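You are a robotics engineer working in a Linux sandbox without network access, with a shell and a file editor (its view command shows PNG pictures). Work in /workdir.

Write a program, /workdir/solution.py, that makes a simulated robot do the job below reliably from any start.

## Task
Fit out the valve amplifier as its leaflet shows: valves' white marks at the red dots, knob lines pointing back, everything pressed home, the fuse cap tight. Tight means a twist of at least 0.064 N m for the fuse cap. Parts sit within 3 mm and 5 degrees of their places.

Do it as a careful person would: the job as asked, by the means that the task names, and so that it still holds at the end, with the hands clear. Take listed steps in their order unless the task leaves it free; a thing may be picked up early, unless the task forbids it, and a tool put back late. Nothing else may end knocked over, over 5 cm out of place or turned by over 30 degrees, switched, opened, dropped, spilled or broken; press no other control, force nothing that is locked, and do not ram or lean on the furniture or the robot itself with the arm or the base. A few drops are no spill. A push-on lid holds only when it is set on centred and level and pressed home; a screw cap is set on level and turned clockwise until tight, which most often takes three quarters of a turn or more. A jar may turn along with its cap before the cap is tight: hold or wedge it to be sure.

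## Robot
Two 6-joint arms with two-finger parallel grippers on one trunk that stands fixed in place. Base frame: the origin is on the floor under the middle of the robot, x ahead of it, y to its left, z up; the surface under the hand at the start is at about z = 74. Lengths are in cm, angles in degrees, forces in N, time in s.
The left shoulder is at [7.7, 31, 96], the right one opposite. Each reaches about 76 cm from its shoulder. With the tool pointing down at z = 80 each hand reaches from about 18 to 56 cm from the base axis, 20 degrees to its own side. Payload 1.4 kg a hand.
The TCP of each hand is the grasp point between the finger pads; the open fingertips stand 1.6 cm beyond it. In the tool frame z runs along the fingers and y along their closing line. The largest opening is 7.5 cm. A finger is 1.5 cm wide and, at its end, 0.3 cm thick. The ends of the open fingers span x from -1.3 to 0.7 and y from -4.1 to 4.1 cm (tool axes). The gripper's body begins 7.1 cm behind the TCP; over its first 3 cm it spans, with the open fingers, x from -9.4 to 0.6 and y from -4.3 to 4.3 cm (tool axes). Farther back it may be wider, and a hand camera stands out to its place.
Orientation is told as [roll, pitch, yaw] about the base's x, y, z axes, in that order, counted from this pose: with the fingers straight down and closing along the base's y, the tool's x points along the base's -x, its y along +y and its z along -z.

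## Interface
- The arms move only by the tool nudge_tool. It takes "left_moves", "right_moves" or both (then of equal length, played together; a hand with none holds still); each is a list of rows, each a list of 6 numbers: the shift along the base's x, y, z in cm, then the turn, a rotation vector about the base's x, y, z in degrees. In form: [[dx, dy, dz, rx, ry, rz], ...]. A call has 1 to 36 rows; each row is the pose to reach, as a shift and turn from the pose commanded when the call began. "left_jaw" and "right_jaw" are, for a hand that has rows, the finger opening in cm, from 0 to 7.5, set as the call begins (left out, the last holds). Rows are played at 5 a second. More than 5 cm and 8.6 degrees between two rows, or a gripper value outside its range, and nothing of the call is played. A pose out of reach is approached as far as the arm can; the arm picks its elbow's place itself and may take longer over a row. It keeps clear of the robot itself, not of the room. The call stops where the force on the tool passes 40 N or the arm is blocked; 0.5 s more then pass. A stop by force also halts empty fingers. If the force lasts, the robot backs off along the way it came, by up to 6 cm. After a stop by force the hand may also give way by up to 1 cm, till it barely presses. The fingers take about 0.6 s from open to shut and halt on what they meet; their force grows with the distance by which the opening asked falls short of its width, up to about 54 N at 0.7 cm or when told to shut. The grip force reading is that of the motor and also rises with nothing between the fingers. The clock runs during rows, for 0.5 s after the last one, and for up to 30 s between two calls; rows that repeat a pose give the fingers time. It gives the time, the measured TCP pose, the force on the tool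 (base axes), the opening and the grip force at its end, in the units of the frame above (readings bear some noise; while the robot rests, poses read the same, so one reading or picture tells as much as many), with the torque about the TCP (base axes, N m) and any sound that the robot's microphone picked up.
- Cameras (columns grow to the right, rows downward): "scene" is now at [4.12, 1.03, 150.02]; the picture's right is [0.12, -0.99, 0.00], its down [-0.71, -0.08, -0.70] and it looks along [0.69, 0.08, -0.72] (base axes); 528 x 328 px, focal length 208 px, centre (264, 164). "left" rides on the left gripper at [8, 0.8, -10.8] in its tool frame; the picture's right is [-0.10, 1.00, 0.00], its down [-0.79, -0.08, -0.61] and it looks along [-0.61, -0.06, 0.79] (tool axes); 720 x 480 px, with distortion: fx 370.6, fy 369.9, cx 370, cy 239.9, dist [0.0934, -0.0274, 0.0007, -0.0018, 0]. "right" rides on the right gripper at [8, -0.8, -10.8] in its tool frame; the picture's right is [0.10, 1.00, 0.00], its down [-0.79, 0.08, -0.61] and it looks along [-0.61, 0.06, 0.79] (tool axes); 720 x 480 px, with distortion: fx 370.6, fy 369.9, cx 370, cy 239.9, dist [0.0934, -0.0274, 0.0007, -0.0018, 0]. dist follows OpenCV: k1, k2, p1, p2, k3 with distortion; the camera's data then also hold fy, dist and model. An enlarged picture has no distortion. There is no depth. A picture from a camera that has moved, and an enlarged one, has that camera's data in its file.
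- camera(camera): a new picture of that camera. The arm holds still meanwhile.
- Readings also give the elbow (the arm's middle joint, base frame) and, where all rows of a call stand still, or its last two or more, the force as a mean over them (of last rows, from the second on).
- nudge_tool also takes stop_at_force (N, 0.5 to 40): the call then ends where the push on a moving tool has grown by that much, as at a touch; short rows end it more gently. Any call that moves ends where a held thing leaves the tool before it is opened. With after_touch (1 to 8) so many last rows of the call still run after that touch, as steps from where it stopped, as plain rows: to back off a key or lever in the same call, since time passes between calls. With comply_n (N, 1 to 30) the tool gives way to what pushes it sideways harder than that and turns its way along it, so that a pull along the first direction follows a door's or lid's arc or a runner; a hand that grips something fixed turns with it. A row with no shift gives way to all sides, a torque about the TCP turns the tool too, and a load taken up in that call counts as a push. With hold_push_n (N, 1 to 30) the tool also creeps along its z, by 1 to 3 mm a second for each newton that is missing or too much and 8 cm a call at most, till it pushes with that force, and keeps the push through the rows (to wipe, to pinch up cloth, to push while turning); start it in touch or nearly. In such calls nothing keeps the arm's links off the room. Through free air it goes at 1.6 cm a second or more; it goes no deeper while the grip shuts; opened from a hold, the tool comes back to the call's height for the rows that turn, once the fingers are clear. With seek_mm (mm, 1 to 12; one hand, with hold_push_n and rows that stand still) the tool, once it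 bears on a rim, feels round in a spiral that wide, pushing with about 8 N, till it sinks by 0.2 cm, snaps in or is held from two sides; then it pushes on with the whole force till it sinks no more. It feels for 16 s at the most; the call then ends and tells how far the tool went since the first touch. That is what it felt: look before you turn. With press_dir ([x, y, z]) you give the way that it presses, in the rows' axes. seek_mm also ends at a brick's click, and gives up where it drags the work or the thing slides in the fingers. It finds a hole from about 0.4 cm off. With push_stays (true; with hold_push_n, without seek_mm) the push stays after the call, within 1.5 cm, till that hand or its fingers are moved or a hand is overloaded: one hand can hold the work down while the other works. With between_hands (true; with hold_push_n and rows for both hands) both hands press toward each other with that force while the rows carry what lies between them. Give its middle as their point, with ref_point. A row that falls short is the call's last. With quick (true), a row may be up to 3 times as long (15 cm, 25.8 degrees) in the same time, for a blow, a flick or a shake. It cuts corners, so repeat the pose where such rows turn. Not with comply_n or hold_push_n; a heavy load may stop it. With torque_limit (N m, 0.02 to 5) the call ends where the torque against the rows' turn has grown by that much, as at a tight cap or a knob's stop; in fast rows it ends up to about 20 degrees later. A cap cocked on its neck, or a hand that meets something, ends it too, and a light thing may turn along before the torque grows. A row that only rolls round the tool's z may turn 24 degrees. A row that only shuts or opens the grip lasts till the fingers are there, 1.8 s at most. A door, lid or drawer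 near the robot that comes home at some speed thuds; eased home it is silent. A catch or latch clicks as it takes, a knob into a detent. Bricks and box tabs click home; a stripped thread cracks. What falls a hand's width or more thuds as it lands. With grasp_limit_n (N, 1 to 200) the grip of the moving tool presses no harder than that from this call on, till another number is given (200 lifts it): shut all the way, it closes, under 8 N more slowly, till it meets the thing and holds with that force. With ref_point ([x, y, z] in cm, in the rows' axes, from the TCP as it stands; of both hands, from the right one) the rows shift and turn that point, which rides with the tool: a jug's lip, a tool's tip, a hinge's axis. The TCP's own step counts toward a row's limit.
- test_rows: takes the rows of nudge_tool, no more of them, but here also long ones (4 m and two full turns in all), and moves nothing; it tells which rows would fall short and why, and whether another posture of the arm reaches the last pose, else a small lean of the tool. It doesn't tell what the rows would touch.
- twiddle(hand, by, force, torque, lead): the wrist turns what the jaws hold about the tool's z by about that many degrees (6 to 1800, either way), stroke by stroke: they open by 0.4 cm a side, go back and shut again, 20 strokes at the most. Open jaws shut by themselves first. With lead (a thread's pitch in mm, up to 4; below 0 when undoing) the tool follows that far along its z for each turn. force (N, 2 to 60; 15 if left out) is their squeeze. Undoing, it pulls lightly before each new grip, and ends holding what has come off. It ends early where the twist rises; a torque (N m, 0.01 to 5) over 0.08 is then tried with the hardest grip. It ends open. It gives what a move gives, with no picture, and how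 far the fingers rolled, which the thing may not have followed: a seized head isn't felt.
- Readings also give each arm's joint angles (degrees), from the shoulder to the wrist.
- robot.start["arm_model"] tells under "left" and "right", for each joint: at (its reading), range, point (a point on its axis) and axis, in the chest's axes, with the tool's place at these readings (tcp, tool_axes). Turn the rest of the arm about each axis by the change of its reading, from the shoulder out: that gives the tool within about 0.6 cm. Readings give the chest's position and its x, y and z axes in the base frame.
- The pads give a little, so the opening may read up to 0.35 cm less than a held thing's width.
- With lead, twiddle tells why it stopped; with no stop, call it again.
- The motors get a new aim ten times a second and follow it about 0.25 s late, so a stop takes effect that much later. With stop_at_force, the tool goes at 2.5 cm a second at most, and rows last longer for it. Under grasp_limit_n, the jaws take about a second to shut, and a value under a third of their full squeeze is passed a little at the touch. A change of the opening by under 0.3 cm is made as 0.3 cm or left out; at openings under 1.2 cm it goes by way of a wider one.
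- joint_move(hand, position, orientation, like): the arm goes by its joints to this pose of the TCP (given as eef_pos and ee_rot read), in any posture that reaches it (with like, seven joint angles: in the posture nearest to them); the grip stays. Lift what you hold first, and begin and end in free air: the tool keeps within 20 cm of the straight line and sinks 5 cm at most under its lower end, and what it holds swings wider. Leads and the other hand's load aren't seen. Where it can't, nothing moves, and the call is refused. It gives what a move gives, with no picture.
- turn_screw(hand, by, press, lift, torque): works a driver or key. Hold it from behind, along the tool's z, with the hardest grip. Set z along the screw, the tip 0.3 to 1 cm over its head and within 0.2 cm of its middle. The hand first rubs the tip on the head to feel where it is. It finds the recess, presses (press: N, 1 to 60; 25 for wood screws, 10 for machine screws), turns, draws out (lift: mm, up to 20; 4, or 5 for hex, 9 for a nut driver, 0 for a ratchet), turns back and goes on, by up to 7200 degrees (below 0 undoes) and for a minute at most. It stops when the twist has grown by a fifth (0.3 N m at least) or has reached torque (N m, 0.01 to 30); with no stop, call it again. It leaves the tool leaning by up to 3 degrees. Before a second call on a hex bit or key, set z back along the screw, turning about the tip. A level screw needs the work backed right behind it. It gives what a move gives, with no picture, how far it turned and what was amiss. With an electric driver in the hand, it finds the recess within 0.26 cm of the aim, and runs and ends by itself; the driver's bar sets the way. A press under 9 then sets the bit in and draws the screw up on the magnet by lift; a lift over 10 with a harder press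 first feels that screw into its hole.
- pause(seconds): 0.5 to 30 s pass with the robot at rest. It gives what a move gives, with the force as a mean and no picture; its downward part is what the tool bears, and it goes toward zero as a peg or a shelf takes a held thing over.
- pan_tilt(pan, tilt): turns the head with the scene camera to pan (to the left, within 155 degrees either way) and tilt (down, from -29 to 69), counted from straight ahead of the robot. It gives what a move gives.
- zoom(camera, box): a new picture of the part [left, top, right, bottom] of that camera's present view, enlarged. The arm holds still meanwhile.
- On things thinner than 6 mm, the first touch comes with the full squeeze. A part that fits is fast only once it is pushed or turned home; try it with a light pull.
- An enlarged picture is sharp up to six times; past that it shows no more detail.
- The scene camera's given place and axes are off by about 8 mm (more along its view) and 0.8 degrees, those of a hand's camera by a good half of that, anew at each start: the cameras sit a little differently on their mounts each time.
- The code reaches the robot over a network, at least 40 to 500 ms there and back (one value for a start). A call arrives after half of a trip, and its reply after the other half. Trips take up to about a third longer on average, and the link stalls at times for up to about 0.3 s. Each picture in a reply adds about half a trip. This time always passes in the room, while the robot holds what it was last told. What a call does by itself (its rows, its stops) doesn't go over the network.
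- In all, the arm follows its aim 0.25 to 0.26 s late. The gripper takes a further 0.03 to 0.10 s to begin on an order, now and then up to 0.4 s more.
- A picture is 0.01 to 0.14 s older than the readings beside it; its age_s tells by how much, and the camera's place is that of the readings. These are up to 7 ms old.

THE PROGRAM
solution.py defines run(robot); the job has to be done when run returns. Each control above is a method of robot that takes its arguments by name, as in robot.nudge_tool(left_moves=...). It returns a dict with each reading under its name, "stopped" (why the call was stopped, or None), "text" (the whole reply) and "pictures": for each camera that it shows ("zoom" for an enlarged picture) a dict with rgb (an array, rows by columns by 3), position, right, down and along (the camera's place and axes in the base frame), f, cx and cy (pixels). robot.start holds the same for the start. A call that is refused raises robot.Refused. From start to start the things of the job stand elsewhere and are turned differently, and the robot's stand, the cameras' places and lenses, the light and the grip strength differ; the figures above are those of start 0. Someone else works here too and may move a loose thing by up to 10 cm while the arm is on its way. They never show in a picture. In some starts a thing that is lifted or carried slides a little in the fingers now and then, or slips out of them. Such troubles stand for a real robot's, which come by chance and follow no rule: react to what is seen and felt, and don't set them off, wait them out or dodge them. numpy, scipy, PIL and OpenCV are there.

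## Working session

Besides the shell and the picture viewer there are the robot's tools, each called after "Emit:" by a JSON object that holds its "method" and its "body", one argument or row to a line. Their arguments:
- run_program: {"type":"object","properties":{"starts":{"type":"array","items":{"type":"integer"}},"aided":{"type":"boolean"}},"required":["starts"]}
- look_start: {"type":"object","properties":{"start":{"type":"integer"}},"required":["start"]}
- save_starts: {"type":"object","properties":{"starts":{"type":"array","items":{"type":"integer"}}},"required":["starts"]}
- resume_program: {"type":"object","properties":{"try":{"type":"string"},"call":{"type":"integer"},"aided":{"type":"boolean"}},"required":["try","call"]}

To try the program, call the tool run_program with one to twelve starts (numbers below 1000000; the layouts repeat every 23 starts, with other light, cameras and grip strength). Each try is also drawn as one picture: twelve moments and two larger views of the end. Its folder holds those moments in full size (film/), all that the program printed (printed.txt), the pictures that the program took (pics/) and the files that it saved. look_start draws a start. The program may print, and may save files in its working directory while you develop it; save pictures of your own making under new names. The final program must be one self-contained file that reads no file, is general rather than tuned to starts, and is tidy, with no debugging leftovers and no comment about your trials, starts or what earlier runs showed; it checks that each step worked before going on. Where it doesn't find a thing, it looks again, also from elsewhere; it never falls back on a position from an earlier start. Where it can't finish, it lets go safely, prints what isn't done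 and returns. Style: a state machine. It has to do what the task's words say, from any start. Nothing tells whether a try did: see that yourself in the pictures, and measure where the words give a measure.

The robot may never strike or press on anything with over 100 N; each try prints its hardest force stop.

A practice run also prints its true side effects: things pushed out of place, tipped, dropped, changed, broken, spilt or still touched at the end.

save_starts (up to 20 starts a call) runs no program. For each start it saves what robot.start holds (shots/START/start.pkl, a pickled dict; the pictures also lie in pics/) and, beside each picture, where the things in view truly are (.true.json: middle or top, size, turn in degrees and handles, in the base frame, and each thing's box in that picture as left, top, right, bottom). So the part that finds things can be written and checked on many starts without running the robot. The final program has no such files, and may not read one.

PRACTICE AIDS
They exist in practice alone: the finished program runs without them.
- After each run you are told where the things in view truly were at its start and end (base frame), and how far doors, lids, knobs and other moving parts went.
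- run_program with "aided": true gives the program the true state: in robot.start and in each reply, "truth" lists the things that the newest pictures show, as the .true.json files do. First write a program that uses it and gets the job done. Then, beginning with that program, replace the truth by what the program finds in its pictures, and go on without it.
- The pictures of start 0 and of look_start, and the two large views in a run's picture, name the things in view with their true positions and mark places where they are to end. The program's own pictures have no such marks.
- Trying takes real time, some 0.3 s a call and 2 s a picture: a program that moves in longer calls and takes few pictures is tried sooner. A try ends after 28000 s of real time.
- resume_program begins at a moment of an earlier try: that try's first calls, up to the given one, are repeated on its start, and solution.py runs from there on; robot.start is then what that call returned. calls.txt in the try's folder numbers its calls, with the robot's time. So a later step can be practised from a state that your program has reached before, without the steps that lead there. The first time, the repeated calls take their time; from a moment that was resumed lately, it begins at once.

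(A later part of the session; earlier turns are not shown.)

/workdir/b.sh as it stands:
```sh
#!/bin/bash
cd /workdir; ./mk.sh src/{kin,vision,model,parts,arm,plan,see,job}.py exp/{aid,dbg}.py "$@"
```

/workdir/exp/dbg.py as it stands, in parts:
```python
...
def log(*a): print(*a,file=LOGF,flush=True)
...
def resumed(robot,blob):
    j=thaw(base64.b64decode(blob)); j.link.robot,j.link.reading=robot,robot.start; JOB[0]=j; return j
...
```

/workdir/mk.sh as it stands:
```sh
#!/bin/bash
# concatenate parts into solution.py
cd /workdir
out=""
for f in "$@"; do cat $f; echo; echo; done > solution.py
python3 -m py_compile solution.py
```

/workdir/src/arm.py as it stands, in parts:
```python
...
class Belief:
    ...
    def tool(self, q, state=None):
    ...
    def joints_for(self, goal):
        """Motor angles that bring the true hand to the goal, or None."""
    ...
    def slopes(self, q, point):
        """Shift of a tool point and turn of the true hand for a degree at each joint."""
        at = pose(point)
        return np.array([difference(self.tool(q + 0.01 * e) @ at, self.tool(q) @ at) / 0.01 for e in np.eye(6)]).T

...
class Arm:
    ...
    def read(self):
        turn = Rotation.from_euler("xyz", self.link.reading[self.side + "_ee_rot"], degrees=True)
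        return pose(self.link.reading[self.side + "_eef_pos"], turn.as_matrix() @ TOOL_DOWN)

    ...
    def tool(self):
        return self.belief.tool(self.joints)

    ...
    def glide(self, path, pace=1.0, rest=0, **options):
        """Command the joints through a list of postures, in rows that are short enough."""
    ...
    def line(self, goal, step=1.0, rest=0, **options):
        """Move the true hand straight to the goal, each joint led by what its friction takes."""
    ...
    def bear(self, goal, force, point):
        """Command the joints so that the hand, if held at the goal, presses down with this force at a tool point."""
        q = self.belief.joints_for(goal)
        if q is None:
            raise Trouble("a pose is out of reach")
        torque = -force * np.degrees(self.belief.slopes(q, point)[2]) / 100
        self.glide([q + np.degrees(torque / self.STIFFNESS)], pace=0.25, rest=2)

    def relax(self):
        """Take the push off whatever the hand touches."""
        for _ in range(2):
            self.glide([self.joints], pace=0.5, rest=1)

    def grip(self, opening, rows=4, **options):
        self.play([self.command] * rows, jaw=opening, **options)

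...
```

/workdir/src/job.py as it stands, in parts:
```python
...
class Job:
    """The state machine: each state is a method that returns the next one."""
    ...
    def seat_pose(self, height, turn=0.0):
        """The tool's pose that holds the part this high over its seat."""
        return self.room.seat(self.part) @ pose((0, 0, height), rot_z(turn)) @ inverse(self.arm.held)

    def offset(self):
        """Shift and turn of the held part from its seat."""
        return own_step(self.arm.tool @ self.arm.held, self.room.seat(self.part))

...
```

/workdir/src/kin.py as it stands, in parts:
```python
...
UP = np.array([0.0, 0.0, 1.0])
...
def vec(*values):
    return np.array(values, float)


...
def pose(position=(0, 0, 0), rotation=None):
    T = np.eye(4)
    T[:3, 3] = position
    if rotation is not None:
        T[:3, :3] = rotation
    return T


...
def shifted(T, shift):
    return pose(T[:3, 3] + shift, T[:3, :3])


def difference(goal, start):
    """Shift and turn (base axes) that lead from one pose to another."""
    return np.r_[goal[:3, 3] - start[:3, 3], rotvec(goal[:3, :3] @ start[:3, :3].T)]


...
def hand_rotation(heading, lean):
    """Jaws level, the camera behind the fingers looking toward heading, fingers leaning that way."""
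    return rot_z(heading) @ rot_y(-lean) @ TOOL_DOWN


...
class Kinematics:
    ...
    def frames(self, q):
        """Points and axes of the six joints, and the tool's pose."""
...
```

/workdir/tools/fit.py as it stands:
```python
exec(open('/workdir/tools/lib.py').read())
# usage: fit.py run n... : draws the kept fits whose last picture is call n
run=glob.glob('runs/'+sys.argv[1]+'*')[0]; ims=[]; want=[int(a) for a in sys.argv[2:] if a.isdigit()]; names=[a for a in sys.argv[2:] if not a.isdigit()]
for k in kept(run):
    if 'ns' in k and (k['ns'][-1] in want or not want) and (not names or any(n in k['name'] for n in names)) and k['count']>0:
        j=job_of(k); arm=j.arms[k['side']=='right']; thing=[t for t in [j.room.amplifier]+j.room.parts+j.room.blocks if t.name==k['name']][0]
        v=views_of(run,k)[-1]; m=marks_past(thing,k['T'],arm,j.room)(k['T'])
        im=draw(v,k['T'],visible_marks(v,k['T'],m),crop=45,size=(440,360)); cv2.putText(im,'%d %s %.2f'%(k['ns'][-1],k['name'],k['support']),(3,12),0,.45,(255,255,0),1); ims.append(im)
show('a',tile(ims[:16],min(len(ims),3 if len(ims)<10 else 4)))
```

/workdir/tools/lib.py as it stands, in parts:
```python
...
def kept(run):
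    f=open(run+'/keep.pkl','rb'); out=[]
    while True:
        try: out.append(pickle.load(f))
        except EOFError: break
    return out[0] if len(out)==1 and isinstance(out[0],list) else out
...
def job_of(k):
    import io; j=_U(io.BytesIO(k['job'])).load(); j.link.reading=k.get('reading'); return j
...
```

```bash
cd /workdir; grep -v "nudge1 " runs/017_start0/log.txt | grep -v "^  File\|^    [~a-z]" | tail -n +18 | cut -c1-190 | grep -v "sight amplifier" | head -130
```

```text
[14] grasp rectifier t=26 cpu=7 
   #15 nudge8 t=30 p=[ 51.   -16.96  80.94] tr=[-0.06  0.21 -0.1   0.55 -0.25 -0.05] Fz=0 Mz=-0.02 o=3.6/32.9 T(50.9, -17.1, 79.7)/-12/1 
[15] lift rectifier t=30 cpu=7 
   #16 nudge9 t=32 off=[ -3.11 -10.25  -2.86  -0.05   0.42 -11.85] tr=[ 0.03 -0.97 -0.77  0.55 -0.12  0.05] Fz=-2 Mz=-0.01 o=3.6/32.2 T(50.6, -17.2, 81.6)/-12/1 
   #17 nudge3 t=34 off=[ -3.15 -10.11  -0.15  -0.29   0.56 -11.74] tr=[ 0.   -1.04 -0.3  -0.09  0.24  0.23] Fz=-2 Mz=0.04 o=3.6/32.2 T(50.6, -17.2, 84.3)/-12/1 
[17] carry rectifier t=34 cpu=7 
   #18 nudge5 t=36 off=[-0.03 -0.28  4.74  0.08 -0.46 -0.54] tr=[ 0.17  1.06 -1.19  0.56 -0.31 -0.26] Fz=-1 Mz=-0.01 o=3.6/32.2 T(53.7, -7.5, 89.2)/-1/1 
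  #20 held rectifier 0.89/244 dtool=[0. 0. 0. 0. 0. 0.] dheld=[-0.25 -0.02  0.14 -0.34  2.18 -0.07] off=[-0.26 -0.57  4.87 -0.44  1.73 -0.92] 0.2s
[20] align rectifier t=36 cpu=8 
   #21 nudge5 t=39 off=[-0.21 -0.23  1.73 -0.46  0.73 -0.43] tr=[ 0.26  0.38  0.53 -0.99  0.04 -0.52] Fz=0 Mz=0.0 o=3.56/32.2 T(53.7, -7.1, 86.1)/0/1 
  #26 held rectifier 0.92/241 dtool=[0. 0. 0. 0. 0. 0.] dheld=[ 0.01 -0.01 -0.   -0.27 -0.26  0.04] off=[-0.29 -0.22  1.94 -0.57  0.01 -0.19] 0.2s
[30] insert rectifier t=47 cpu=9 
   #31 nudge5 t=50 off=[-0.14 -0.26  1.27 -0.42  0.19  0.02] tr=[-0.12  1.1   0.26 -0.89 -0.49 -0.01] Fz=1 Mz=-0.04 o=3.56/32.2 T(53.7, -7.0, 85.7)/0/2 
   #32 nudge4 t=51 off=[-0.21 -0.18  1.05 -0.38  0.1   0.02] tr=[-0.05  1.62  0.49  0.97 -0.35  0.13] Fz=5 Mz=-0.02 o=3.56/32.2 T(53.7, -7.0, 85.6)/0/2 
   #33 nudge5 t=53 off=[-0.25 -0.25  0.95 -0.58  0.56 -0.08] tr=[ 0.    2.27  1.91  1.73 -0.43  0.08] Fz=6 Mz=-0.04 o=3.56/32.1 T(53.7, -7.0, 85.5)/0/1 
  #34 height 1.13 read 0.95 at 6.0 N T(53.7, -7.0, 85.5)/0/1
[34] press rectifier t=53 cpu=9 
   #35 nudge3 t=56 off=[-0.25 -0.22  0.6  -0.46  0.5  -0.12] tr=[ 0.    2.53  2.    1.47 -0.38  0.  ] Fz=8 Mz=-0.04 o=3.56/32.6 T(53.7, -7.0, 85.2)/0/1 
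   #36 nudge6 t=58 off=[-0.31 -0.23  0.41 -0.3   0.34 -0.17] tr=[ 0.01  4.23  2.03  4.37 -0.45 -0.08] Fz=11 Mz=-0.08 o=3.56/31.8 T(53.7, -7.0, 85.1)/0/2 
   #37 nudge6 t=60 off=[-0.4  -0.21  0.23 -0.42  0.62 -0.17] tr=[-0.06  5.44  3.1   6.21 -0.58 -0.14] Fz=15 Mz=-0.05 o=3.56/31.7 T(53.7, -7.0, 85.0)/0/2 
   #38 nudge6 t=62 off=[-0.58 -0.26  0.04 -0.66  1.17 -0.17] tr=[-0.08  6.58  4.37  7.63 -0.67 -0.18] Fz=18 Mz=-0.04 o=3.56/31.4 T(53.7, -7.0, 84.9)/0/1 
   #39 nudge6 t=64 off=[-0.63 -0.25 -0.56 -0.65  1.39 -0.11] tr=[-0.07  7.55  4.84 10.42 -0.66 -0.18] Fz=20 Mz=-0.03 o=3.56/31.2 T(53.8, -6.9, 84.6)/0/0  heard: snap
   #40 nudge10 t=67 off=[-0.06 -0.02  0.09 -0.11  0.1  -0.21] tr=[ 0.02  0.43  0.29  0.68 -0.12 -0.02] Fz=1 Mz=-0.05 o=3.56/30.9 T(53.8, -6.9, 84.6)/0/0 
   #41 nudge2 t=68 off=[-0.01 -0.08  0.11 -0.19  0.07 -0.36] tr=[ 0.03 -0.05  0.14 -0.09 -0.14 -0.06] Fz=0 Mz=-0.04 o=3.56/31.6 T(53.8, -6.9, 84.6)/0/0 
[41] release rectifier t=68 cpu=9 
  #43 held rectifier 0.93/216 dtool=[0. 0. 0. 0. 0. 0.] dheld=[-0.02 -0.07 -0.03  0.01 -0.79 -0.01] off=[-0.05 -0.02  0.1  -0.12 -0.76 -0.17] 0.2s
   #44 nudge4 t=71 off=[-0.06  0.04  0.12 -0.08 -0.85 -0.07] tr=[-0.02  0.04 -0.01  0.07 -0.12 -0.01] Fz=0 Mz=-0.02 o=4.57/0.0 T(53.8, -6.9, 84.6)/0/0 
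   #45 nudge9 t=74 p=[53.91 -6.78 92.11] tr=[ 0.08 -1.11 -0.32  0.34 -0.12 -0.07] Fz=-2 Mz=-0.03 o=4.57/0.1 T(53.8, -6.9, 84.6)/0/0 
  #46 sight rectifier 0.73/231 dtool=[ 0.    0.    0.01  0.01 -0.01  0.  ] at=[53.75 -6.83 81.  ] -1 d=[ 0.   -0.01 -0.   -0.82] T(53.8, -6.9, 84.6)/0/0  0.9s
[46] choose rectifier t=74 cpu=11 
[46] approach output R t=74 cpu=11 
   #47 nudge9 t=79 p=[ 39.12 -21.53  89.66] tr=[-0.27 -0.81  0.34  0.03 -0.33 -0.47] Fz=-1 Mz=-0.03 o=5.18/0.1 T(43.7, -18.0, 79.9)/38/0 
  #48 sight output R 0.84/328 dtool=[-0.    0.01 -0.04  0.01  0.03  0.01] at=[ 43.64 -17.92  76.01] 37 d=[-0.06  0.08  0.01 -0.86] T(43.7, -18.0, 79.9)/38/0  0.3s
[48] reach output R t=79 cpu=13 ('right', 35, 0, 0, 1.7)
   #49 nudge8 t=84 p=[ 41.58 -19.55  84.86] tr=[ 0.52  0.42 -0.27 -0.26  0.68  0.35] Fz=1 Mz=0.06 o=5.18/0.1 T(43.7, -18.0, 79.9)/38/0 
  #50 sight output R 0.75/327 dtool=[ 0.08 -0.13  0.05 -0.25 -0.17 -0.19] at=[ 43.66 -17.88  76.  ] 37 d=[ 0.02  0.03 -0.01  0.15] T(43.7, -18.0, 79.9)/38/0  1.1s
   #51 nudge6 t=88 p=[ 43.37 -18.09  81.18] tr=[ 0.44  0.63 -0.65 -0.3   0.41  0.16] Fz=1 Mz=0.05 o=5.18/0.1 T(43.7, -18.0, 79.9)/38/0 
  #54 sight output R 0.76/329 dtool=[ 0.02 -0.08 -0.03 -0.14  0.01 -0.13] at=[ 43.64 -17.88  76.  ] 37 d=[-0.02  0.    0.    0.13] T(43.7, -18.0, 79.9)/38/0  1.0s
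[55] grasp output R t=94 cpu=17 
   #56 nudge8 t=97 p=[ 43.67 -17.87  81.35] tr=[ 0.13  0.23  0.01  0.14 -0.13  0.15] Fz=1 Mz=0.05 o=3.71/32.7 T(43.7, -18.0, 80.0)/38/0 
[56] lift output R t=97 cpu=17 
   #57 nudge9 t=100 off=[-10.45 -17.04  -2.68  -0.03   0.41  37.32] tr=[ 0.09 -0.72 -0.71  0.22  0.1   0.09] Fz=-3 Mz=-0.05 o=3.71/32.0 T(43.4, -18.1, 82.1)/38/1 
   #58 nudge3 t=101 off=[-10.36 -16.96  -0.09  -0.02   0.29  37.3 ] tr=[ 0.18 -0.79 -0.67  0.4  -0.15 -0.09] Fz=-3 Mz=0.03 o=3.71/32.3 T(43.5, -18.1, 84.7)/38/1 
[58] carry output R t=101 cpu=17 
   #59 nudge10 t=105 off=[-0.12 -0.26  4.56  0.35 -0.11  0.2 ] tr=[ 0.27  1.36 -2.15  1.18  0.44  0.31] Fz=-2 Mz=0.03 o=3.71/32.4 T(53.8, -1.4, 89.3)/1/1 
  #61 held output R 0.88/250 dtool=[0. 0. 0. 0. 0. 0.] dheld=[-0.13  0.01  0.09 -0.07  1.96  0.63] off=[-0.25 -0.21  4.61  0.42  1.82  0.78] 0.2s
[61] align output R t=105 cpu=18 
   #62 nudge5 t=108 off=[-0.35 -0.2   1.6  -0.45  0.68 -0.05] tr=[ 0.16  0.67 -0.28 -0.45  0.27  0.16] Fz=-0 Mz=0.02 o=3.71/32.2 T(53.6, -1.3, 86.3)/0/1 
  #66 held output R 0.88/248 dtool=[0. 0. 0. 0. 0. 0.] dheld=[ 0.03 -0.01  0.03  0.2  -2.91 -0.28] off=[ 0.05 -0.01  1.82  0.3  -2.95 -0.27] 0.2s
[74] insert output R t=120 cpu=20 
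   #75 nudge6 t=123 off=[-0.06 -0.09  1.23 -0.06  0.04 -0.14] tr=[-0.18  1.02  0.16 -0.47 -0.38  0.16] Fz=2 Mz=-0.01 o=3.71/32.5 T(53.9, -1.1, 86.0)/0/1 
   #76 nudge4 t=124 off=[-0.13 -0.09  1.04 -0.06  0.04  0.06] tr=[-0.01  1.66  0.36  1.2  -0.47  0.07] Fz=4 Mz=-0.02 o=3.71/32.2 T(53.9, -1.1, 85.8)/0/1 
   #77 nudge5 t=126 off=[-0.19 -0.08  0.63  0.01  0.24  0.02] tr=[ 0.01  2.61  0.58  3.12 -0.8  -0.04] Fz=4 Mz=0.0 o=3.71/32.4 T(53.9, -1.1, 85.5)/0/1 
  #78 height 0.81 read 0.63 at 6.0 N T(53.9, -1.1, 85.5)/0/1
[78] press output R t=126 cpu=21 
   #79 nudge3 t=129 off=[-0.2  -0.05  0.6   0.01  0.24  0.02] tr=[-0.02  2.78  1.59  1.94 -0.82 -0.07] Fz=6 Mz=-0.01 o=3.71/32.5 T(53.9, -1.1, 85.5)/0/1 
   #80 nudge5 t=131 off=[-0.3  -0.05  0.37 -0.08  0.44  0.16] tr=[-0.06  4.22  2.27  3.97 -1.36  0.01] Fz=10 Mz=-0.04 o=3.71/32.4 T(53.9, -1.1, 85.4)/0/1 
   #81 nudge5 t=133 off=[-0.41 -0.03  0.18 -0.18  0.63  0.2 ] tr=[-0.13  5.63  3.09  5.86 -1.97 -0.03] Fz=15 Mz=-0.02 o=3.71/32.3 T(53.9, -1.1, 85.3)/0/1 
   #82 nudge5 t=134 off=[-0.6  -0.14 -0.39 -0.37  1.12  0.29] tr=[-0.09  6.9   3.42  8.12 -2.43  0.03] Fz=17 Mz=0.0 o=3.71/31.6 T(53.9, -1.1, 84.9)/0/1  heard: snap
   #83 nudge8 t=137 off=[-0.16  0.01  0.16  0.01  0.14  0.11] tr=[ 0.02  0.31  0.34  0.37 -0.28 -0.02] Fz=1 Mz=-0.01 o=3.71/32.4 T(53.9, -1.1, 84.9)/0/1 
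   #84 nudge2 t=138 off=[-0.18  0.05  0.14 -0.07  0.04  0.16] tr=[-0.1   0.04 -0.14  0.15 -0.13  0.01] Fz=-1 Mz=-0.01 o=3.71/31.8 T(53.9, -1.1, 84.9)/0/1 
[84] release output R t=138 cpu=21 
  #86 held output R 0.92/219 dtool=[0. 0. 0. 0. 0. 0.] dheld=[ 0.11  0.   -0.05 -0.21  0.1  -0.27] off=[-0.03 -0.    0.1  -0.28  0.1  -0.24] 0.2s
   #87 nudge4 t=141 off=[ 0.01 -0.06  0.12 -0.28  0.1  -0.34] tr=[-0.03  0.03 -0.08  0.09 -0.15 -0.01] Fz=0 Mz=0.0 o=4.54/0.0 T(53.9, -1.1, 84.9)/0/1 
   #88 nudge9 t=144 p=[53.84 -1.   92.87] tr=[-0.09  0.95 -1.01  0.81 -0.12  0.2 ] Fz=-2 Mz=0.0 o=4.54/0.1 T(53.9, -1.1, 84.9)/0/1 
  #89 sight output R 0.73/190 dtool=[ 0.05  0.04  0.14  0.11 -0.23 -0.01] at=[53.8 -1.  81. ] -0 d=[ 0.04 -0.   -0.   -0.01] T(53.9, -1.1, 84.9)/0/1  1.1s
[89] choose output R t=144 cpu=23 
[89] approach output L t=144 cpu=23 
   #90 nudge11 t=150 p=[ 45.52 -20.3   88.88] tr=[ 0.01  0.48 -0.4   0.26  0.32  0.24] Fz=-0 Mz=0.01 o=5.11/0.1 T(51.8, -24.1, 79.9)/-32/0 
  #91 sight output L 0.78/330 dtool=[-0.06  0.03 -0.1   0.12  0.21  0.07] at=[ 51.59 -24.43  76.  ] -32 d=[-0.21 -0.23  0.   -0.42] T(51.8, -24.1, 79.9)/-32/0  1.9s
[91] reach output L t=150 cpu=26 ('right', 45, 0, 0, 3.2)
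   #92 nudge8 t=155 p=[ 48.65 -22.83  84.31] tr=[-0.27  0.8  -0.8  -0.17 -0.26  0.14] Fz=2 Mz=-0.03 o=5.11/0.0 T(51.8, -24.1, 79.9)/-32/0 
  #95 sight output L 0.74/331 dtool=[-0.03  0.02  0.01  0.1   0.1   0.06] at=[ 51.66 -24.41  76.  ] -32 d=[ 0.07  0.01 -0.    0.16] T(51.8, -24.1, 79.9)/-32/0  1.2s
   #96 nudge6 t=161 p=[ 51.43 -24.42  81.32] tr=[-0.3   0.86 -0.79  0.06 -0.39 -0.13] Fz=1 Mz=-0.07 o=5.11/0.1 T(51.8, -24.1, 79.9)/-32/0 
  #98 sight output L 0.73/335 dtool=[ 0.01 -0.01  0.02  0.04  0.01  0.01] at=[ 51.63 -24.37  76.  ] -32 d=[-0.03  0.05 -0.    0.08] T(51.8, -24.1, 79.9)/-32/0  1.0s
[99] grasp output L t=165 cpu=28 
   #100 nudge8 t=168 p=[ 51.69 -24.38  81.46] tr=[-0.17  0.51 -0.37  0.38 -0.26  0.17] Fz=1 Mz=0.0 o=3.71/32.3 T(51.8, -24.1, 80.0)/-32/1 
[100] lift output L t=168 cpu=28 
   #101 nudge9 t=171 off=[ -2.35 -29.22  -2.83  -0.01   0.3  -32.17] tr=[-0.07 -0.97 -0.71  0.63 -0.11  0.2 ] Fz=-2 Mz=0.0 o=3.71/32.7 T(51.6, -24.2, 82.0)/-32/1 
   #102 nudge3 t=172 off=[ -2.44 -29.11  -0.19  -0.07   0.39 -32.15] tr=[ 0.12 -0.86 -0.68  0.31  0.39  0.11] Fz=-2 Mz=0.02 o=3.71/32.5 T(51.5, -24.2, 84.6)/-32/1 
[102] carry output L t=172 cpu=28 
   #103 nudge15 t=177 off=[-0.18  0.05  4.83  0.15 -0.27 -0.1 ] tr=[-0.21  0.79 -0.59 -0.01 -0.24 -0.24] Fz=-2 Mz=0.0 o=3.71/32.7 T(53.5, 5.0, 89.6)/0/1 
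  #105 held output L 0.82/257 dtool=[0. 0. 0. 0. 0. 0.] dheld=[ 0.04  0.04  0.05  0.35 -1.59 -0.33] off=[-0.26  0.21  4.82  0.54 -1.67 -0.12] 0.2s
[105] align output L t=177 cpu=31 
   #106 nudge5 t=181 off=[-0.07 -0.01  1.75 -0.18  0.08  0.31] tr=[-0.23  0.79 -0.88  0.35 -0.21  0.06] Fz=-1 Mz=-0.04 o=3.71/32.1 T(53.9, 4.8, 86.5)/1/2 
  #109 held output L 0.88/258 dtool=[0. 0. 0. 0. 0. 0.] dheld=[-0.1   0.01  0.05  0.06  1.15  0.53] off=[-0.03  0.09  2.02 -0.24  0.97  0.66] 0.2s
[109] insert output L t=182 cpu=31 
   #110 nudge4 t=186 off=[-0.12  0.13  1.29  0.14  0.49  0.49] tr=[ 0.23 -0.89  1.05 -1.15  0.95  0.43] Fz=0 Mz=0.01 o=3.71/32.6 T(53.9, 4.7, 86.0)/0/1 
   #111 nudge6 t=188 off=[-0.19  0.1   0.99  0.15  0.29  0.48] tr=[-0.05  1.58  0.66  1.56 -0.29  0.19] Fz=5 Mz=0.06 o=3.71/32.0 T(53.9, 4.7, 85.8)/0/1 
   #112 nudge5 t=190 off=[-0.19  0.03  0.86  0.14  0.49  0.47] tr=[ 0.06  2.69  1.42  3.38 -0.92  0.2 ] Fz=7 Mz=0.0 o=3.71/32.2 T(53.9, 4.7, 85.8)/0/1 
  #113 height 1.01 read 0.86 at 6.0 N T(53.9, 4.7, 85.8)/0/1
[113] press output L t=190 cpu=32 
   #114 nudge3 t=193 off=[-0.21  0.04  0.49  0.22  0.39  0.44] tr=[ 0.03  2.96  1.38  3.23 -0.96  0.15] Fz=7 Mz=0.04 o=3.71/32.2 T(53.9, 4.7, 85.4)/0/1 
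   #115 nudge6 t=195 off=[-0.25  0.03  0.26  0.21  0.59  0.54] tr=[ 0.07  4.44  2.25  5.85 -1.83  0.19] Fz=12 Mz=0.0 o=3.71/32.9 T(53.9, 4.7, 85.4)/0/1 
   #116 nudge6 t=197 off=[-0.5  -0.01  0.03 -0.1   1.07  0.65] tr=[-0.03  5.9   3.33  7.82 -2.81  0.16] Fz=14 Mz=0.04 o=3.71/32.8 T(53.9, 4.7, 85.3)/0/1 
   #117 nudge6 t=199 off=[-0.06  0.08  0.47  0.04 -0.22  0.33] tr=[-0.11  7.86  4.12 11.32 -4.7   0.3 ] Fz=17 Mz=-0.02 o=3.71/32.7 T(53.9, 4.7, 85.3)/0/1 stopped in row 6 (right hand): the a
Traceback (most recent call last):
<run_path>.Trouble: the right arm stopped: stopped in row 6 (right hand): the arm was blocked; the commanded pose is now the measured one
```

```bash
cd /workdir; tail -5 runs/017_start0/calls.txt | cut -c1-400; cat > /tmp/t.py <<'E'
exec(open('/workdir/tools/lib.py').read())
K=kept('runs/017_start0')
def lag(j,tr):
    a=j.arms[1]; q=a.belief.joints_for(j.seat_pose(.2)); d=difference(a.kinematics.frames(q+vec(*tr))[2],a.kinematics.frames(q)[2]); print(j.part.name,q,d,np.linalg.norm(d[:3]).round(1),np.linalg.norm(d[3:]).round(1))
P={k['part']:job_of(k) for k in K if k['kind']=='state' and k['name']=='press'}
lag(P['rectifier'],[-0.07,7.55,4.84,10.42,-.66,-.18]); lag(P['rectifier'],[0.06,9.68,5.36,8.75,.19,-.3]); lag(P['output R'],[-.09,6.9,3.42,8.12,-2.43,0]); lag(P['output L'],[0,5.9,3.33,7.82,-2.81,.16]); lag(P['output L'],[-.11,7.86,4.12,11.32,-4.7,.3])
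E
python3 /tmp/t.py
```

```text
113 190.3 s camera
114 192.6 s nudge_tool
115 194.7 s nudge_tool
116 196.7 s nudge_tool
117 199.3 s nudge_tool
rectifier [26.86 43.29 75.32 28.71 93.97  2.85] [-8.14 -3.98 -9.46 -9.81 20.61  0.34] 13.1 22.8
rectifier [26.86 43.29 75.32 28.71 93.97  2.85] [ -8.4   -4.29 -11.24 -11.03  21.11   0.27] 14.7 23.8
output R [ 34.49  52.29  58.01  39.93 108.64  27.15] [-5.86 -3.28 -8.7  -8.55 16.5   0.77] 11.0 18.6
output L [ 41.51  54.34  58.09  30.36 118.39  29.76] [-4.94 -3.32 -8.79 -9.34 14.4   1.23] 10.6 17.2
output L [ 41.51  54.34  58.09  30.36 118.39  29.76] [ -7.09  -4.64 -11.23 -12.04  20.26   1.69] 14.1 23.6
```

```bash
cd /workdir
cat > tools/blob.py <<'E'
exec(open('/workdir/tools/lib.py').read()); import base64
run=glob.glob('runs/'+sys.argv[1]+'*')[0]
k=[k for k in kept(run) if k['kind']=='state' and k['n']==int(sys.argv[2])][int(sys.argv[3]) if len(sys.argv)>3 else 0]
print(run,k['name'],k['part'],len(k['job'])); open('exp/blob.py','w').write('BLOB=%r\nSTATE=%r\n'%(base64.b64encode(k['job']).decode(),k['name']))
E
python3 tools/blob.py 017 113
cat > exp/g1.py <<'E'
def run(robot):
    j=resumed(robot,BLOB); a=j.arm; goal=j.seat_pose(.2); pt=a.held[:3,3]
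    def cmd(f):
        q=a.belief.joints_for(goal); return q+np.degrees(-f*np.degrees(a.belief.slopes(q,pt)[2])/100/a.STIFFNESS)
    for name,opt in (('plain',lambda f:{}),('hold',lambda f:dict(hold_push_n=min(f,30),press_dir=[0,0,-1])),('quick',lambda f:dict(quick=True))):
        log(name)
        try:
            a.bear(goal,10,pt)
            for f in np.arange(14,31,1.5):
                a.glide([cmd(f)],pace=.25,rest=1,**opt(f)); log('     ',f,[l for l in j.link.reading['text'].split('\n') if not l.startswith(('left','right','chest','head','time','truth'))][:3],difference(a.command,a.read))
        except (Trouble,robot.Refused) as e: log(e)
        a.relax()
E
./b.sh exp/blob.py exp/g1.py
```

```text
runs/017_start0 press output L 25931
```

Emit:
{"method": "resume_program", "body": {
  "try": "017_start0",
  "call": 113,
  "aided": true
}}

```text
start 0: the program ran to its end; ended at 222 s after 18 calls; force stops 0; side effects: amp triode b is still touched; picture: runs/018_start0/film.png
truly, at the start (base frame, cm): small driver valve middle [44.7, -25.1, 79.0], turned -37.0 degrees; black output valve middle [43.7, -18.0, 79.9], turned -52.0 degrees; black output valve middle [51.8, -24.2, 79.9], turned -122.0 degrees; red rectifier valve middle [50.8, -17.0, 79.6], turned -102.0 degrees; valve shield middle [62.6, 26.3, 78.8], turned -112.0 degrees; fuse cap middle [41.5, 24.3, 75.1], turned -111.0 degrees; large knob middle [36.9, 15.9, 74.9], turned -51.0 degrees; small knob middle [57.2, -35.2, 74.9], turned -96.0 degrees; black key middle [48.2, 34.0, 75.3], turned -89.0 degrees; white high c key middle [50.7, 44.4, 74.8], turned -91.0 degrees; white d key middle [50.7, 49.8, 74.8], turned -92.0 degrees; white f key middle [50.7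, 39.0, 74.8], turned -91.0 degrees; white a key middle [50.7, 55.2, 74.8], turned -92.0 degrees; black key middle [60.0, 34.0, 75.3], turned -88.0 degrees; fuse block middle [54.7, 24.8, 74.8], turned -90.0 degrees; valve block middle [47.8, -21.1, 75.0], turned -82.0 degrees
truly, at the end (base frame, cm): black output valve middle [53.8, -1.2, 84.9], turned -90.0 degrees; black output valve middle [53.8, 4.7, 84.9], turned -90.0 degrees; red rectifier valve middle [53.8, -6.9, 84.6], turned -90.0 degrees; valve shield middle [62.6, 26.3, 78.8], turned -112.0 degrees; fuse cap middle [41.5, 24.3, 75.1], turned -111.0 degrees; large knob middle [36.9, 15.9, 74.9], turned -51.0 degrees; valve amplifier middle [54.0, 2.0, 79.7], turned -90.0 degrees; fuse block middle [54.7, 24.8, 74.8], turned -90.0 degrees; amplifier leaflet middle [82.8, 3.6, 87.3], turned -77.0 degrees; valve block middle [47.7, -21.1, 75.0], turned -82.0 degrees; black key middle [48.2, 34.0, 75.3], turned -89.0 degrees; black key middle [60.0, 34.0, 75.3], turned -88.0 degrees; white high c key middle [50.7, 44.4, 74.8], turned -91.0 degrees; white d key middle [50.7, 49.8, 74.8], turned -92.0 degrees; white f key middle [50.7, 39.0, 74.8], turned -91.0 degrees; white a key middle [50.7, 55.2, 74.8], turned -92.0 degrees
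```

```bash
cd /workdir; cut -c1-260 runs/018_start0/log.txt
```

```text
plain
   #1 nudge7 t=193 off=[-0.29  0.02  0.26  0.13  0.79  0.47] tr=[ 0.07  4.27  2.69  5.34 -1.82  0.09] Fz=10 Mz=-0.03 o=3.71/32.5 T(53.9, 4.7, 85.4)/0/1 
   #2 nudge5 t=195 off=[-0.5  -0.05  0.01 -0.03  1.08  0.52] tr=[ 0.01  5.99  3.14  7.93 -2.81  0.04] Fz=13 Mz=0.09 o=3.71/32.4 T(53.9, 4.7, 85.3)/0/1 
      14.0 [] [-4.97 -3.34 -8.68 -9.4  14.42  1.3 ]
   #3 nudge3 t=196 off=[-0.53 -0.05 -0.04 -0.19  1.27  0.58] tr=[-0.    6.33  4.01  8.4  -3.17  0.08] Fz=16 Mz=0.03 o=3.71/32.4 T(53.9, 4.7, 85.3)/0/1 
      15.5 [] [ -5.61  -3.79  -9.44 -10.24  15.91   1.37]
   #4 nudge3 t=198 off=[-0.13  0.05  0.08  0.02  0.08  0.23] tr=[-0.09  7.11  3.76 10.82 -4.34  0.1 ] Fz=1 Mz=-0.03 o=3.71/32.3 T(53.9, 4.7, 84.9)/0/1 stopped in row 3 (right hand): the arm was blocked; the commanded pose is now the measured one heard: snap
the right arm stopped: stopped in row 3 (right hand): the arm was blocked; the commanded pose is now the measured one
   #5 nudge2 t=199 off=[-0.13  0.06  0.09  0.02  0.08  0.23] tr=[-0.01 -0.02  0.05 -0.04 -0.   -0.01] Fz=1 Mz=0.02 o=3.71/31.9 T(53.9, 4.7, 84.9)/0/1 
   #6 nudge2 t=201 off=[-0.13  0.06  0.08  0.02  0.08  0.23] tr=[ 0.   -0.   -0.01  0.02  0.    0.  ] Fz=1 Mz=-0.02 o=3.71/32.0 T(53.9, 4.7, 84.9)/0/1 
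hold
   #7 nudge11 t=204 off=[-0.37  0.08 -0.27 -0.32  1.06  0.55] tr=[-0.09  3.42  3.23  5.16 -1.99  0.12] Fz=10 Mz=0.0 o=3.71/32.6 T(53.9, 4.7, 84.9)/0/1 
   #8 nudge5 t=206 off=[-0.53 -0.02 -0.47 -0.71  1.64  0.5 ] tr=[-0.08  4.58  5.    6.6  -3.    0.03] Fz=16 Mz=0.05 o=3.71/32.0 T(53.9, 4.7, 84.9)/0/1 
      14.0 ['stops so far: 1'] [-5.   -3.43 -8.2  -8.71 13.87  1.28]
   #9 nudge3 t=207 off=[-0.61 -0.02 -0.51 -0.73  1.84  0.6 ] tr=[-0.09  5.16  5.43  7.34 -3.24  0.03] Fz=16 Mz=0.01 o=3.71/31.7 T(53.9, 4.7, 84.9)/0/1 
      15.5 ['stops so far: 1'] [-5.59 -3.87 -8.97 -9.69 15.35  1.33]
   #10 nudge3 t=209 off=[-0.15  0.07  0.06 -0.48  0.25  0.24] tr=[-0.21  6.51  4.99  9.77 -4.62  0.17] Fz=3 Mz=-0.03 o=3.71/32.4 T(53.8, 4.7, 84.9)/0/1 stopped in row 3 (right hand): the arm was blocked; the commanded pose is now the measured one
the right arm stopped: stopped in row 3 (right hand): the arm was blocked; the commanded pose is now the measured one
   #11 nudge2 t=210 off=[-0.14  0.06  0.08 -0.48  0.25  0.14] tr=[ 0.   -0.04  0.12 -0.13 -0.06 -0.09] Fz=1 Mz=0.0 o=3.71/32.5 T(53.8, 4.7, 84.9)/0/1 
   #12 nudge2 t=212 off=[-0.14  0.07  0.08 -0.41  0.25  0.21] tr=[ 0.02  0.08 -0.15  0.14  0.1   0.05] Fz=3 Mz=-0.01 o=3.71/32.1 T(53.8, 4.7, 84.9)/0/1 
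quick
   #13 nudge10 t=214 off=[-0.37  0.03 -0.27 -0.17  0.97  0.48] tr=[-0.04  3.72  2.62  5.61 -1.95  0.07] Fz=11 Mz=-0.01 o=3.71/32.0 T(53.8, 4.7, 84.9)/0/0 
   #14 nudge5 t=216 off=[-0.58 -0.06 -0.48 -0.49  1.55  0.51] tr=[-0.05  5.05  4.04  7.28 -2.89 -0.01] Fz=14 Mz=0.01 o=3.71/32.2 T(53.8, 4.7, 84.9)/0/0 
      14.0 ['stops so far: 2'] [-4.94 -3.38 -8.19 -8.93 13.96  1.3 ]
   #15 nudge3 t=218 off=[-0.62 -0.09 -0.54 -0.57  1.65  0.54] tr=[-0.05  5.65  4.36  8.17 -3.26  0.02] Fz=16 Mz=0.04 o=3.71/32.4 T(53.8, 4.7, 84.9)/0/0 
      15.5 ['stops so far: 2'] [-5.56 -3.78 -8.94 -9.84 15.54  1.4 ]
   #16 nudge3 t=220 off=[-0.21  0.02  0.05 -0.28  0.36  0.15] tr=[-0.13  6.78  4.49  9.97 -4.44  0.01] Fz=1 Mz=-0.01 o=3.71/32.1 T(53.8, 4.7, 84.9)/0/0 stopped in row 3 (right hand): the arm was blocked; the commanded pose is now the measured one
the right arm stopped: stopped in row 3 (right hand): the arm was blocked; the commanded pose is now the measured one
   #17 nudge2 t=221 off=[-0.2   0.03  0.07 -0.21  0.36  0.22] tr=[ 0.02  0.04 -0.04  0.07  0.1   0.05] Fz=1 Mz=-0.03 o=3.71/32.2 T(53.8, 4.7, 84.9)/0/0 
   #18 nudge2 t=222 off=[-0.2   0.03  0.07 -0.21  0.36  0.22] tr=[ 0. -0.  0. -0.  0.  0.] Fz=0 Mz=0.0 o=3.71/32.6 T(53.8, 4.7, 84.9)/0/0 
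```

```bash
cd /workdir; cat > exp/g2.py <<'E'
def run(robot):
    j=Job(robot); JOB[0]=j; j.verbose=False; a=j.arms[1]; j.arm=a; pt=(0,0,1.6)
    a.grip(0)
    for (x,y),head,lean in (((38,-8),37,45),((38,-8),-3,45),((38,-8),37,25),((38,-8),-3,25),((40,-42),-20,10),((62,-44),-13,45),((62,-44),-13,30)):
        R=hand_rotation(head,lean); goal=pose(vec(x,y,74)-R@pt,R)
        a.glide([a.belief.joints_for(shifted(a.tool,UP*(92-a.tool[2,3]))),a.belief.joints_for(shifted(goal,UP*16))]); a.line(shifted(goal,UP*2),step=1.5); a.line(shifted(goal,-UP*.8),step=.4); a.relax(); goal=a.tool
        log('==',(x,y),head,lean,a.joints)
        def cmd(f):
            q=a.belief.joints_for(goal); return q+np.degrees(-f*np.degrees(a.belief.slopes(q,pt)[2])/100/a.STIFFNESS)
        last=''
        try:
            for f in [6,10,13]+list(np.arange(15,37,2)):
                a.glide([cmd(f)],pace=.3,rest=1); d=difference(a.command,a.read)
                last='%g tr=%s lag=%s %.1f %.1f F=%s M=%s'%(f,a.trail,d,np.linalg.norm(d[:3]),np.linalg.norm(d[3:]),a.force,j.link.reading['right_torque'])
        except (Trouble,robot.Refused) as e: pass
        log(last); a.relax(); a.line(shifted(a.tool,UP*4))
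E
./b.sh exp/g2.py
```

```text
(no output)
```

Emit:
{"method": "run_program", "body": {
  "starts": [0],
  "aided": true
}}

```text
start 0: the program crashed; ended at 59 s after 36 calls; force stops 1, the hardest at 43 N; side effects: none; picture: runs/019_start0/film.png
truly, at the start (base frame, cm): small driver valve middle [44.7, -25.1, 79.0], turned -37.0 degrees; black output valve middle [43.7, -18.0, 79.9], turned -52.0 degrees; black output valve middle [51.8, -24.2, 79.9], turned -122.0 degrees; red rectifier valve middle [50.8, -17.0, 79.6], turned -102.0 degrees; valve shield middle [62.6, 26.3, 78.8], turned -112.0 degrees; fuse cap middle [41.5, 24.3, 75.1], turned -111.0 degrees; large knob middle [36.9, 15.9, 74.9], turned -51.0 degrees; small knob middle [57.2, -35.2, 74.9], turned -96.0 degrees; black key middle [48.2, 34.0, 75.3], turned -89.0 degrees; white high c key middle [50.7, 44.4, 74.8], turned -91.0 degrees; white d key middle [50.7, 49.8, 74.8], turned -92.0 degrees; white f key middle [50.7, 39.0, 74.8], turned -91.0 degrees; white a key middle [50.7, 55.2, 74.8], turned -92.0 degrees; black key middle [60.0, 34.0, 75.3], turned -88.0 degrees; fuse block middle [54.7, 24.8, 74.8], turned -90.0 degrees; valve block middle [47.8, -21.1, 75.0], turned -82.0 degrees
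truly, at the end (base frame, cm): small driver valve middle [44.7, -25.1, 79.0], turned -37.0 degrees; black output valve middle [43.7, -18.0, 79.9], turned -52.0 degrees; black output valve middle [51.8, -24.2, 79.9], turned -122.0 degrees; red rectifier valve middle [50.8, -17.0, 79.6], turned -102.0 degrees; valve shield middle [62.6, 26.3, 78.8], turned -112.0 degrees; fuse cap middle [41.5, 24.3, 75.1], turned -111.0 degrees; large knob middle [36.9, 15.9, 74.9], turned -51.0 degrees; small knob middle [57.2, -35.2, 74.9], turned -96.0 degrees; valve block middle [47.8, -21.1, 75.0], turned -82.0 degrees; valve amplifier middle [54.0, 2.0, 79.7], turned -90.0 degrees; black key middle [48.2, 34.0, 75.3], turned -89.0 degrees; white high c key middle [50.7, 44.4, 74.8], turned -91.0 degrees; white d key middle [50.7, 49.8, 74.8], turned -92.0 degrees; white f key middle [50.7, 39.0, 74.8], turned -91.0 degrees; white a key middle [50.7, 55.2, 74.8], turned -92.0 degrees; fuse block middle [54.7, 24.8, 74.8], turned -90.0 degrees
Traceback (most recent call last):
  File "solution.py", line 1513, in run
    log(last); a.relax(); a.line(shifted(a.tool,UP*4))
               ~~~~~~~^^
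  File "solution.py", line 913, in relax
    self.glide([self.joints], pace=0.5, rest=1)
    ~~~~~~~~~~^^^^^^^^^^^^^^^^^^^^^^^^^^^^^^^^^
  File "solution.py", line 859, in glide
    self.play(poses, **options)
    ~~~~~~~~~^^^^^^^^^^^^^^^^^^
  File "solution.py", line 843, in play
    raise Trouble(f"the {self.side} arm stopped: {stopped}")
<run_path>.Trouble: the right arm stopped: stopped in row 7 (right hand): the force on the tool passed its limit at 43 N (the readings are from after the stop); the commanded pose is now the measured one
```

```bash
cd /workdir; cut -c1-260 runs/019_start0/log.txt
```

```text
== (38, -8) 37 45 [ 33.6   27.54 145.23 -37.9   87.16  -2.33]
   #13 nudge3 t=26 p=[36.72 -8.8  75.95] tr=[ 0.11  5.48  3.52 18.77  0.92  0.02] Fz=1 Mz=0.0 o=0.0/41.8  stopped in row 3 (right hand): the arm was blocked (hand on something outside); the commanded pose is now the measured one
19 tr=[-0.01  4.71  3.04 15.04  0.83 -0.11] lag=[ -8.48  -5.95  -5.62 -13.25  18.55  -0.36] 11.8 22.8 F=[-0.3  0.4 17.4] M=[0.07, -0.13, 0.03]
== (38, -8) -3 45 [ 46.11  28.99 135.5  -15.76 122.65  38.61]
35 tr=[  0.17   8.61   5.35  18.84 -11.94   0.02] lag=[-13.21  -8.73  -6.76 -15.35  31.13   3.1 ] 17.2 34.9 F=[-2.9  0.1 18.5] M=[-0.05, -0.1, -0.01]
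   #36 nudge12 t=59 p=[35.83 -8.71 75.94] tr=[-1.77 -0.55  0.31  1.31 -4.37  3.8 ] Fz=1 Mz=-0.03 o=0.0/0.0  stopped in row 7 (right hand): the force on the tool passed its limit at 43 N (the readings are from after the stop); the commanded pose is now the meas
```

```bash
cd /workdir; cat > exp/g1.py <<'E'
def run(robot):
    j=resumed(robot,BLOB); a=j.arm; goal=j.seat_pose(.2); pt=a.held[:3,3]
    def cmd(f):
        q=a.belief.joints_for(goal); return q+np.degrees(-f*np.degrees(a.belief.slopes(q,pt)[2])/100/a.STIFFNESS)
    for name,fs,pace in (('steps',(14,18,22,26,30),.25),('fast',(14,18,22,26,30),.6),('one',(30,),.5)):
        log(name)
        try:
            a.bear(goal,10,pt)
            for f in fs:
                a.glide([cmd(f)],pace=pace); log('     ',f,difference(a.command,a.read),a.force)
            a.glide([cmd(0)],pace=.6)
        except (Trouble,robot.Refused) as e: log(e)
        a.relax()
E
./b.sh exp/blob.py exp/g1.py
```

```text
(no output)
```

Emit:
{"method": "resume_program", "body": {
  "try": "017_start0",
  "call": 113,
  "aided": true
}}

```text
start 0: the program ran to its end; ended at 216 s after 14 calls; force stops 0; side effects: amp triode b is still touched; picture: runs/020_start0/film.png
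truly, at the start (base frame, cm): small driver valve middle [44.7, -25.1, 79.0], turned -37.0 degrees; black output valve middle [43.7, -18.0, 79.9], turned -52.0 degrees; black output valve middle [51.8, -24.2, 79.9], turned -122.0 degrees; red rectifier valve middle [50.8, -17.0, 79.6], turned -102.0 degrees; valve shield middle [62.6, 26.3, 78.8], turned -112.0 degrees; fuse cap middle [41.5, 24.3, 75.1], turned -111.0 degrees; large knob middle [36.9, 15.9, 74.9], turned -51.0 degrees; small knob middle [57.2, -35.2, 74.9], turned -96.0 degrees; black key middle [48.2, 34.0, 75.3], turned -89.0 degrees; white high c key middle [50.7, 44.4, 74.8], turned -91.0 degrees; white d key middle [50.7, 49.8, 74.8], turned -92.0 degrees; white f key middle [50.7, 39.0, 74.8], turned -91.0 degrees; white a key middle [50.7, 55.2, 74.8], turned -92.0 degrees; black key middle [60.0, 34.0, 75.3], turned -88.0 degrees; fuse block middle [54.7, 24.8, 74.8], turned -90.0 degrees; valve block middle [47.8, -21.1, 75.0], turned -82.0 degrees
truly, at the end (base frame, cm): black output valve middle [53.8, -1.2, 84.9], turned -90.0 degrees; black output valve middle [53.8, 4.7, 84.9], turned -90.0 degrees; red rectifier valve middle [53.8, -6.9, 84.6], turned -90.0 degrees; valve shield middle [62.6, 26.3, 78.8], turned -112.0 degrees; fuse cap middle [41.5, 24.3, 75.1], turned -111.0 degrees; large knob middle [36.9, 15.9, 74.9], turned -51.0 degrees; valve amplifier middle [54.0, 2.0, 79.7], turned -90.0 degrees; fuse block middle [54.7, 24.8, 74.8], turned -90.0 degrees; amplifier leaflet middle [82.8, 3.6, 87.3], turned -77.0 degrees; valve block middle [47.7, -21.1, 75.0], turned -82.0 degrees; black key middle [48.2, 34.0, 75.3], turned -89.0 degrees; black key middle [60.0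, 34.0, 75.3], turned -88.0 degrees; white high c key middle [50.7, 44.4, 74.8], turned -91.0 degrees; white d key middle [50.7, 49.8, 74.8], turned -92.0 degrees; white f key middle [50.7, 39.0, 74.8], turned -91.0 degrees; white a key middle [50.7, 55.2, 74.8], turned -92.0 degrees
```

```bash
cd /workdir; cut -c1-230 runs/020_start0/log.txt
```

```text
steps
   #1 nudge7 t=193 off=[-0.28  0.01  0.25  0.13  0.79  0.47] tr=[ 0.09  4.27  2.67  5.36 -1.81  0.1 ] Fz=10 Mz=0.03 o=3.71/33.1 T(53.9, 4.7, 85.4)/0/1 
   #2 nudge4 t=194 off=[-0.43  0.02  0.05  0.12  0.89  0.56] tr=[-0.    6.04  3.02  8.25 -2.8   0.07] Fz=16 Mz=0.06 o=3.71/32.9 T(53.9, 4.7, 85.3)/0/1 
      14 [-5.02 -3.4  -8.72 -9.56 14.61  1.26] [ 0.9  0.9 16. ]
   #3 nudge4 t=197 off=[-0.1   0.05  0.49 -0.04 -0.03  0.36] tr=[-0.09  7.77  4.44 10.89 -4.62  0.3 ] Fz=3 Mz=-0.03 o=3.71/32.6 T(53.9, 4.7, 85.3)/0/1 stopped in row 4 (right hand): the arm was blocked; the commanded pose is now t
the right arm stopped: stopped in row 4 (right hand): the arm was blocked; the commanded pose is now the measured one
   #4 nudge2 t=198 off=[-0.09  0.06  0.52  0.03 -0.02  0.33] tr=[ 0.02  0.02  0.03 -0.03  0.04 -0.05] Fz=1 Mz=-0.04 o=3.71/32.4 T(53.9, 4.7, 85.3)/0/1 
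   #5 nudge2 t=199 off=[-0.09  0.06  0.52  0.03 -0.02  0.33] tr=[-0.  0.  0. -0.  0. -0.] Fz=0 Mz=-0.03 o=3.71/32.7 T(53.9, 4.7, 85.3)/0/1 
fast
   #6 nudge11 t=202 off=[-0.29  0.04  0.11 -0.08  0.67  0.56] tr=[-0.03  4.11  2.61  5.59 -2.01  0.23] Fz=10 Mz=0.02 o=3.71/32.6 T(53.9, 4.7, 85.3)/0/1 
   #7 nudge2 t=204 off=[-0.49 -0.05 -0.07 -0.32  1.16  0.55] tr=[-0.04  5.59  3.76  7.49 -2.97  0.12] Fz=14 Mz=0.02 o=3.71/32.8 T(53.9, 4.7, 85.3)/0/1 
      14 [-4.99 -3.37 -8.6  -9.11 14.34  1.25] [-3.7 -3.4 13.7]
   #8 nudge2 t=206 off=[-0.07  0.03  0.05 -0.55  0.14  0.27] tr=[-0.16  6.88  5.24 10.53 -4.93  0.32] Fz=2 Mz=-0.02 o=3.71/32.0 T(53.9, 4.7, 84.9)/0/1 stopped in row 2 (right hand): the arm was blocked; the commanded pose is now t
the right arm stopped: stopped in row 2 (right hand): the arm was blocked; the commanded pose is now the measured one
   #9 nudge2 t=207 off=[-0.06  0.04  0.07 -0.47  0.15  0.34] tr=[ 0.03  0.06 -0.08  0.09  0.11  0.06] Fz=1 Mz=-0.02 o=3.71/31.8 T(53.9, 4.7, 84.9)/0/1 
   #10 nudge2 t=208 off=[-0.07  0.04  0.07 -0.47  0.15  0.34] tr=[-0.01  0.02 -0.04  0.02 -0.   -0.01] Fz=1 Mz=0.02 o=3.71/31.7 T(53.9, 4.7, 84.9)/0/1 
one
   #11 nudge10 t=211 off=[-0.33  0.02 -0.29 -0.31  0.96  0.65] tr=[-0.02  3.6   2.79  5.59 -1.94  0.31] Fz=10 Mz=0.01 o=3.71/32.1 T(53.9, 4.7, 84.9)/0/1 
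   #12 nudge9 t=214 off=[-0.17  0.01 -0.04 -0.4   0.05  0.4 ] tr=[-0.19 12.28  7.07 18.81 -7.98  0.41] Fz=2 Mz=0.02 o=3.71/32.4 T(53.8, 4.7, 84.9)/0/0 stopped in row 9 (right hand): the arm was blocked; the commanded pose is now t
the right arm stopped: stopped in row 9 (right hand): the arm was blocked; the commanded pose is now the measured one
   #13 nudge2 t=215 off=[-0.19  0.03 -0.01 -0.33  0.16  0.37] tr=[ 0.01 -0.03  0.18 -0.23  0.08 -0.09] Fz=1 Mz=-0.07 o=3.71/32.0 T(53.8, 4.7, 84.9)/0/0 
   #14 nudge2 t=216 off=[-0.19  0.04 -0.01 -0.41  0.25  0.41] tr=[-0.   -0.18  0.38 -0.32  0.02  0.02] Fz=2 Mz=-0.06 o=3.71/32.9 T(53.8, 4.7, 84.9)/0/0 
```

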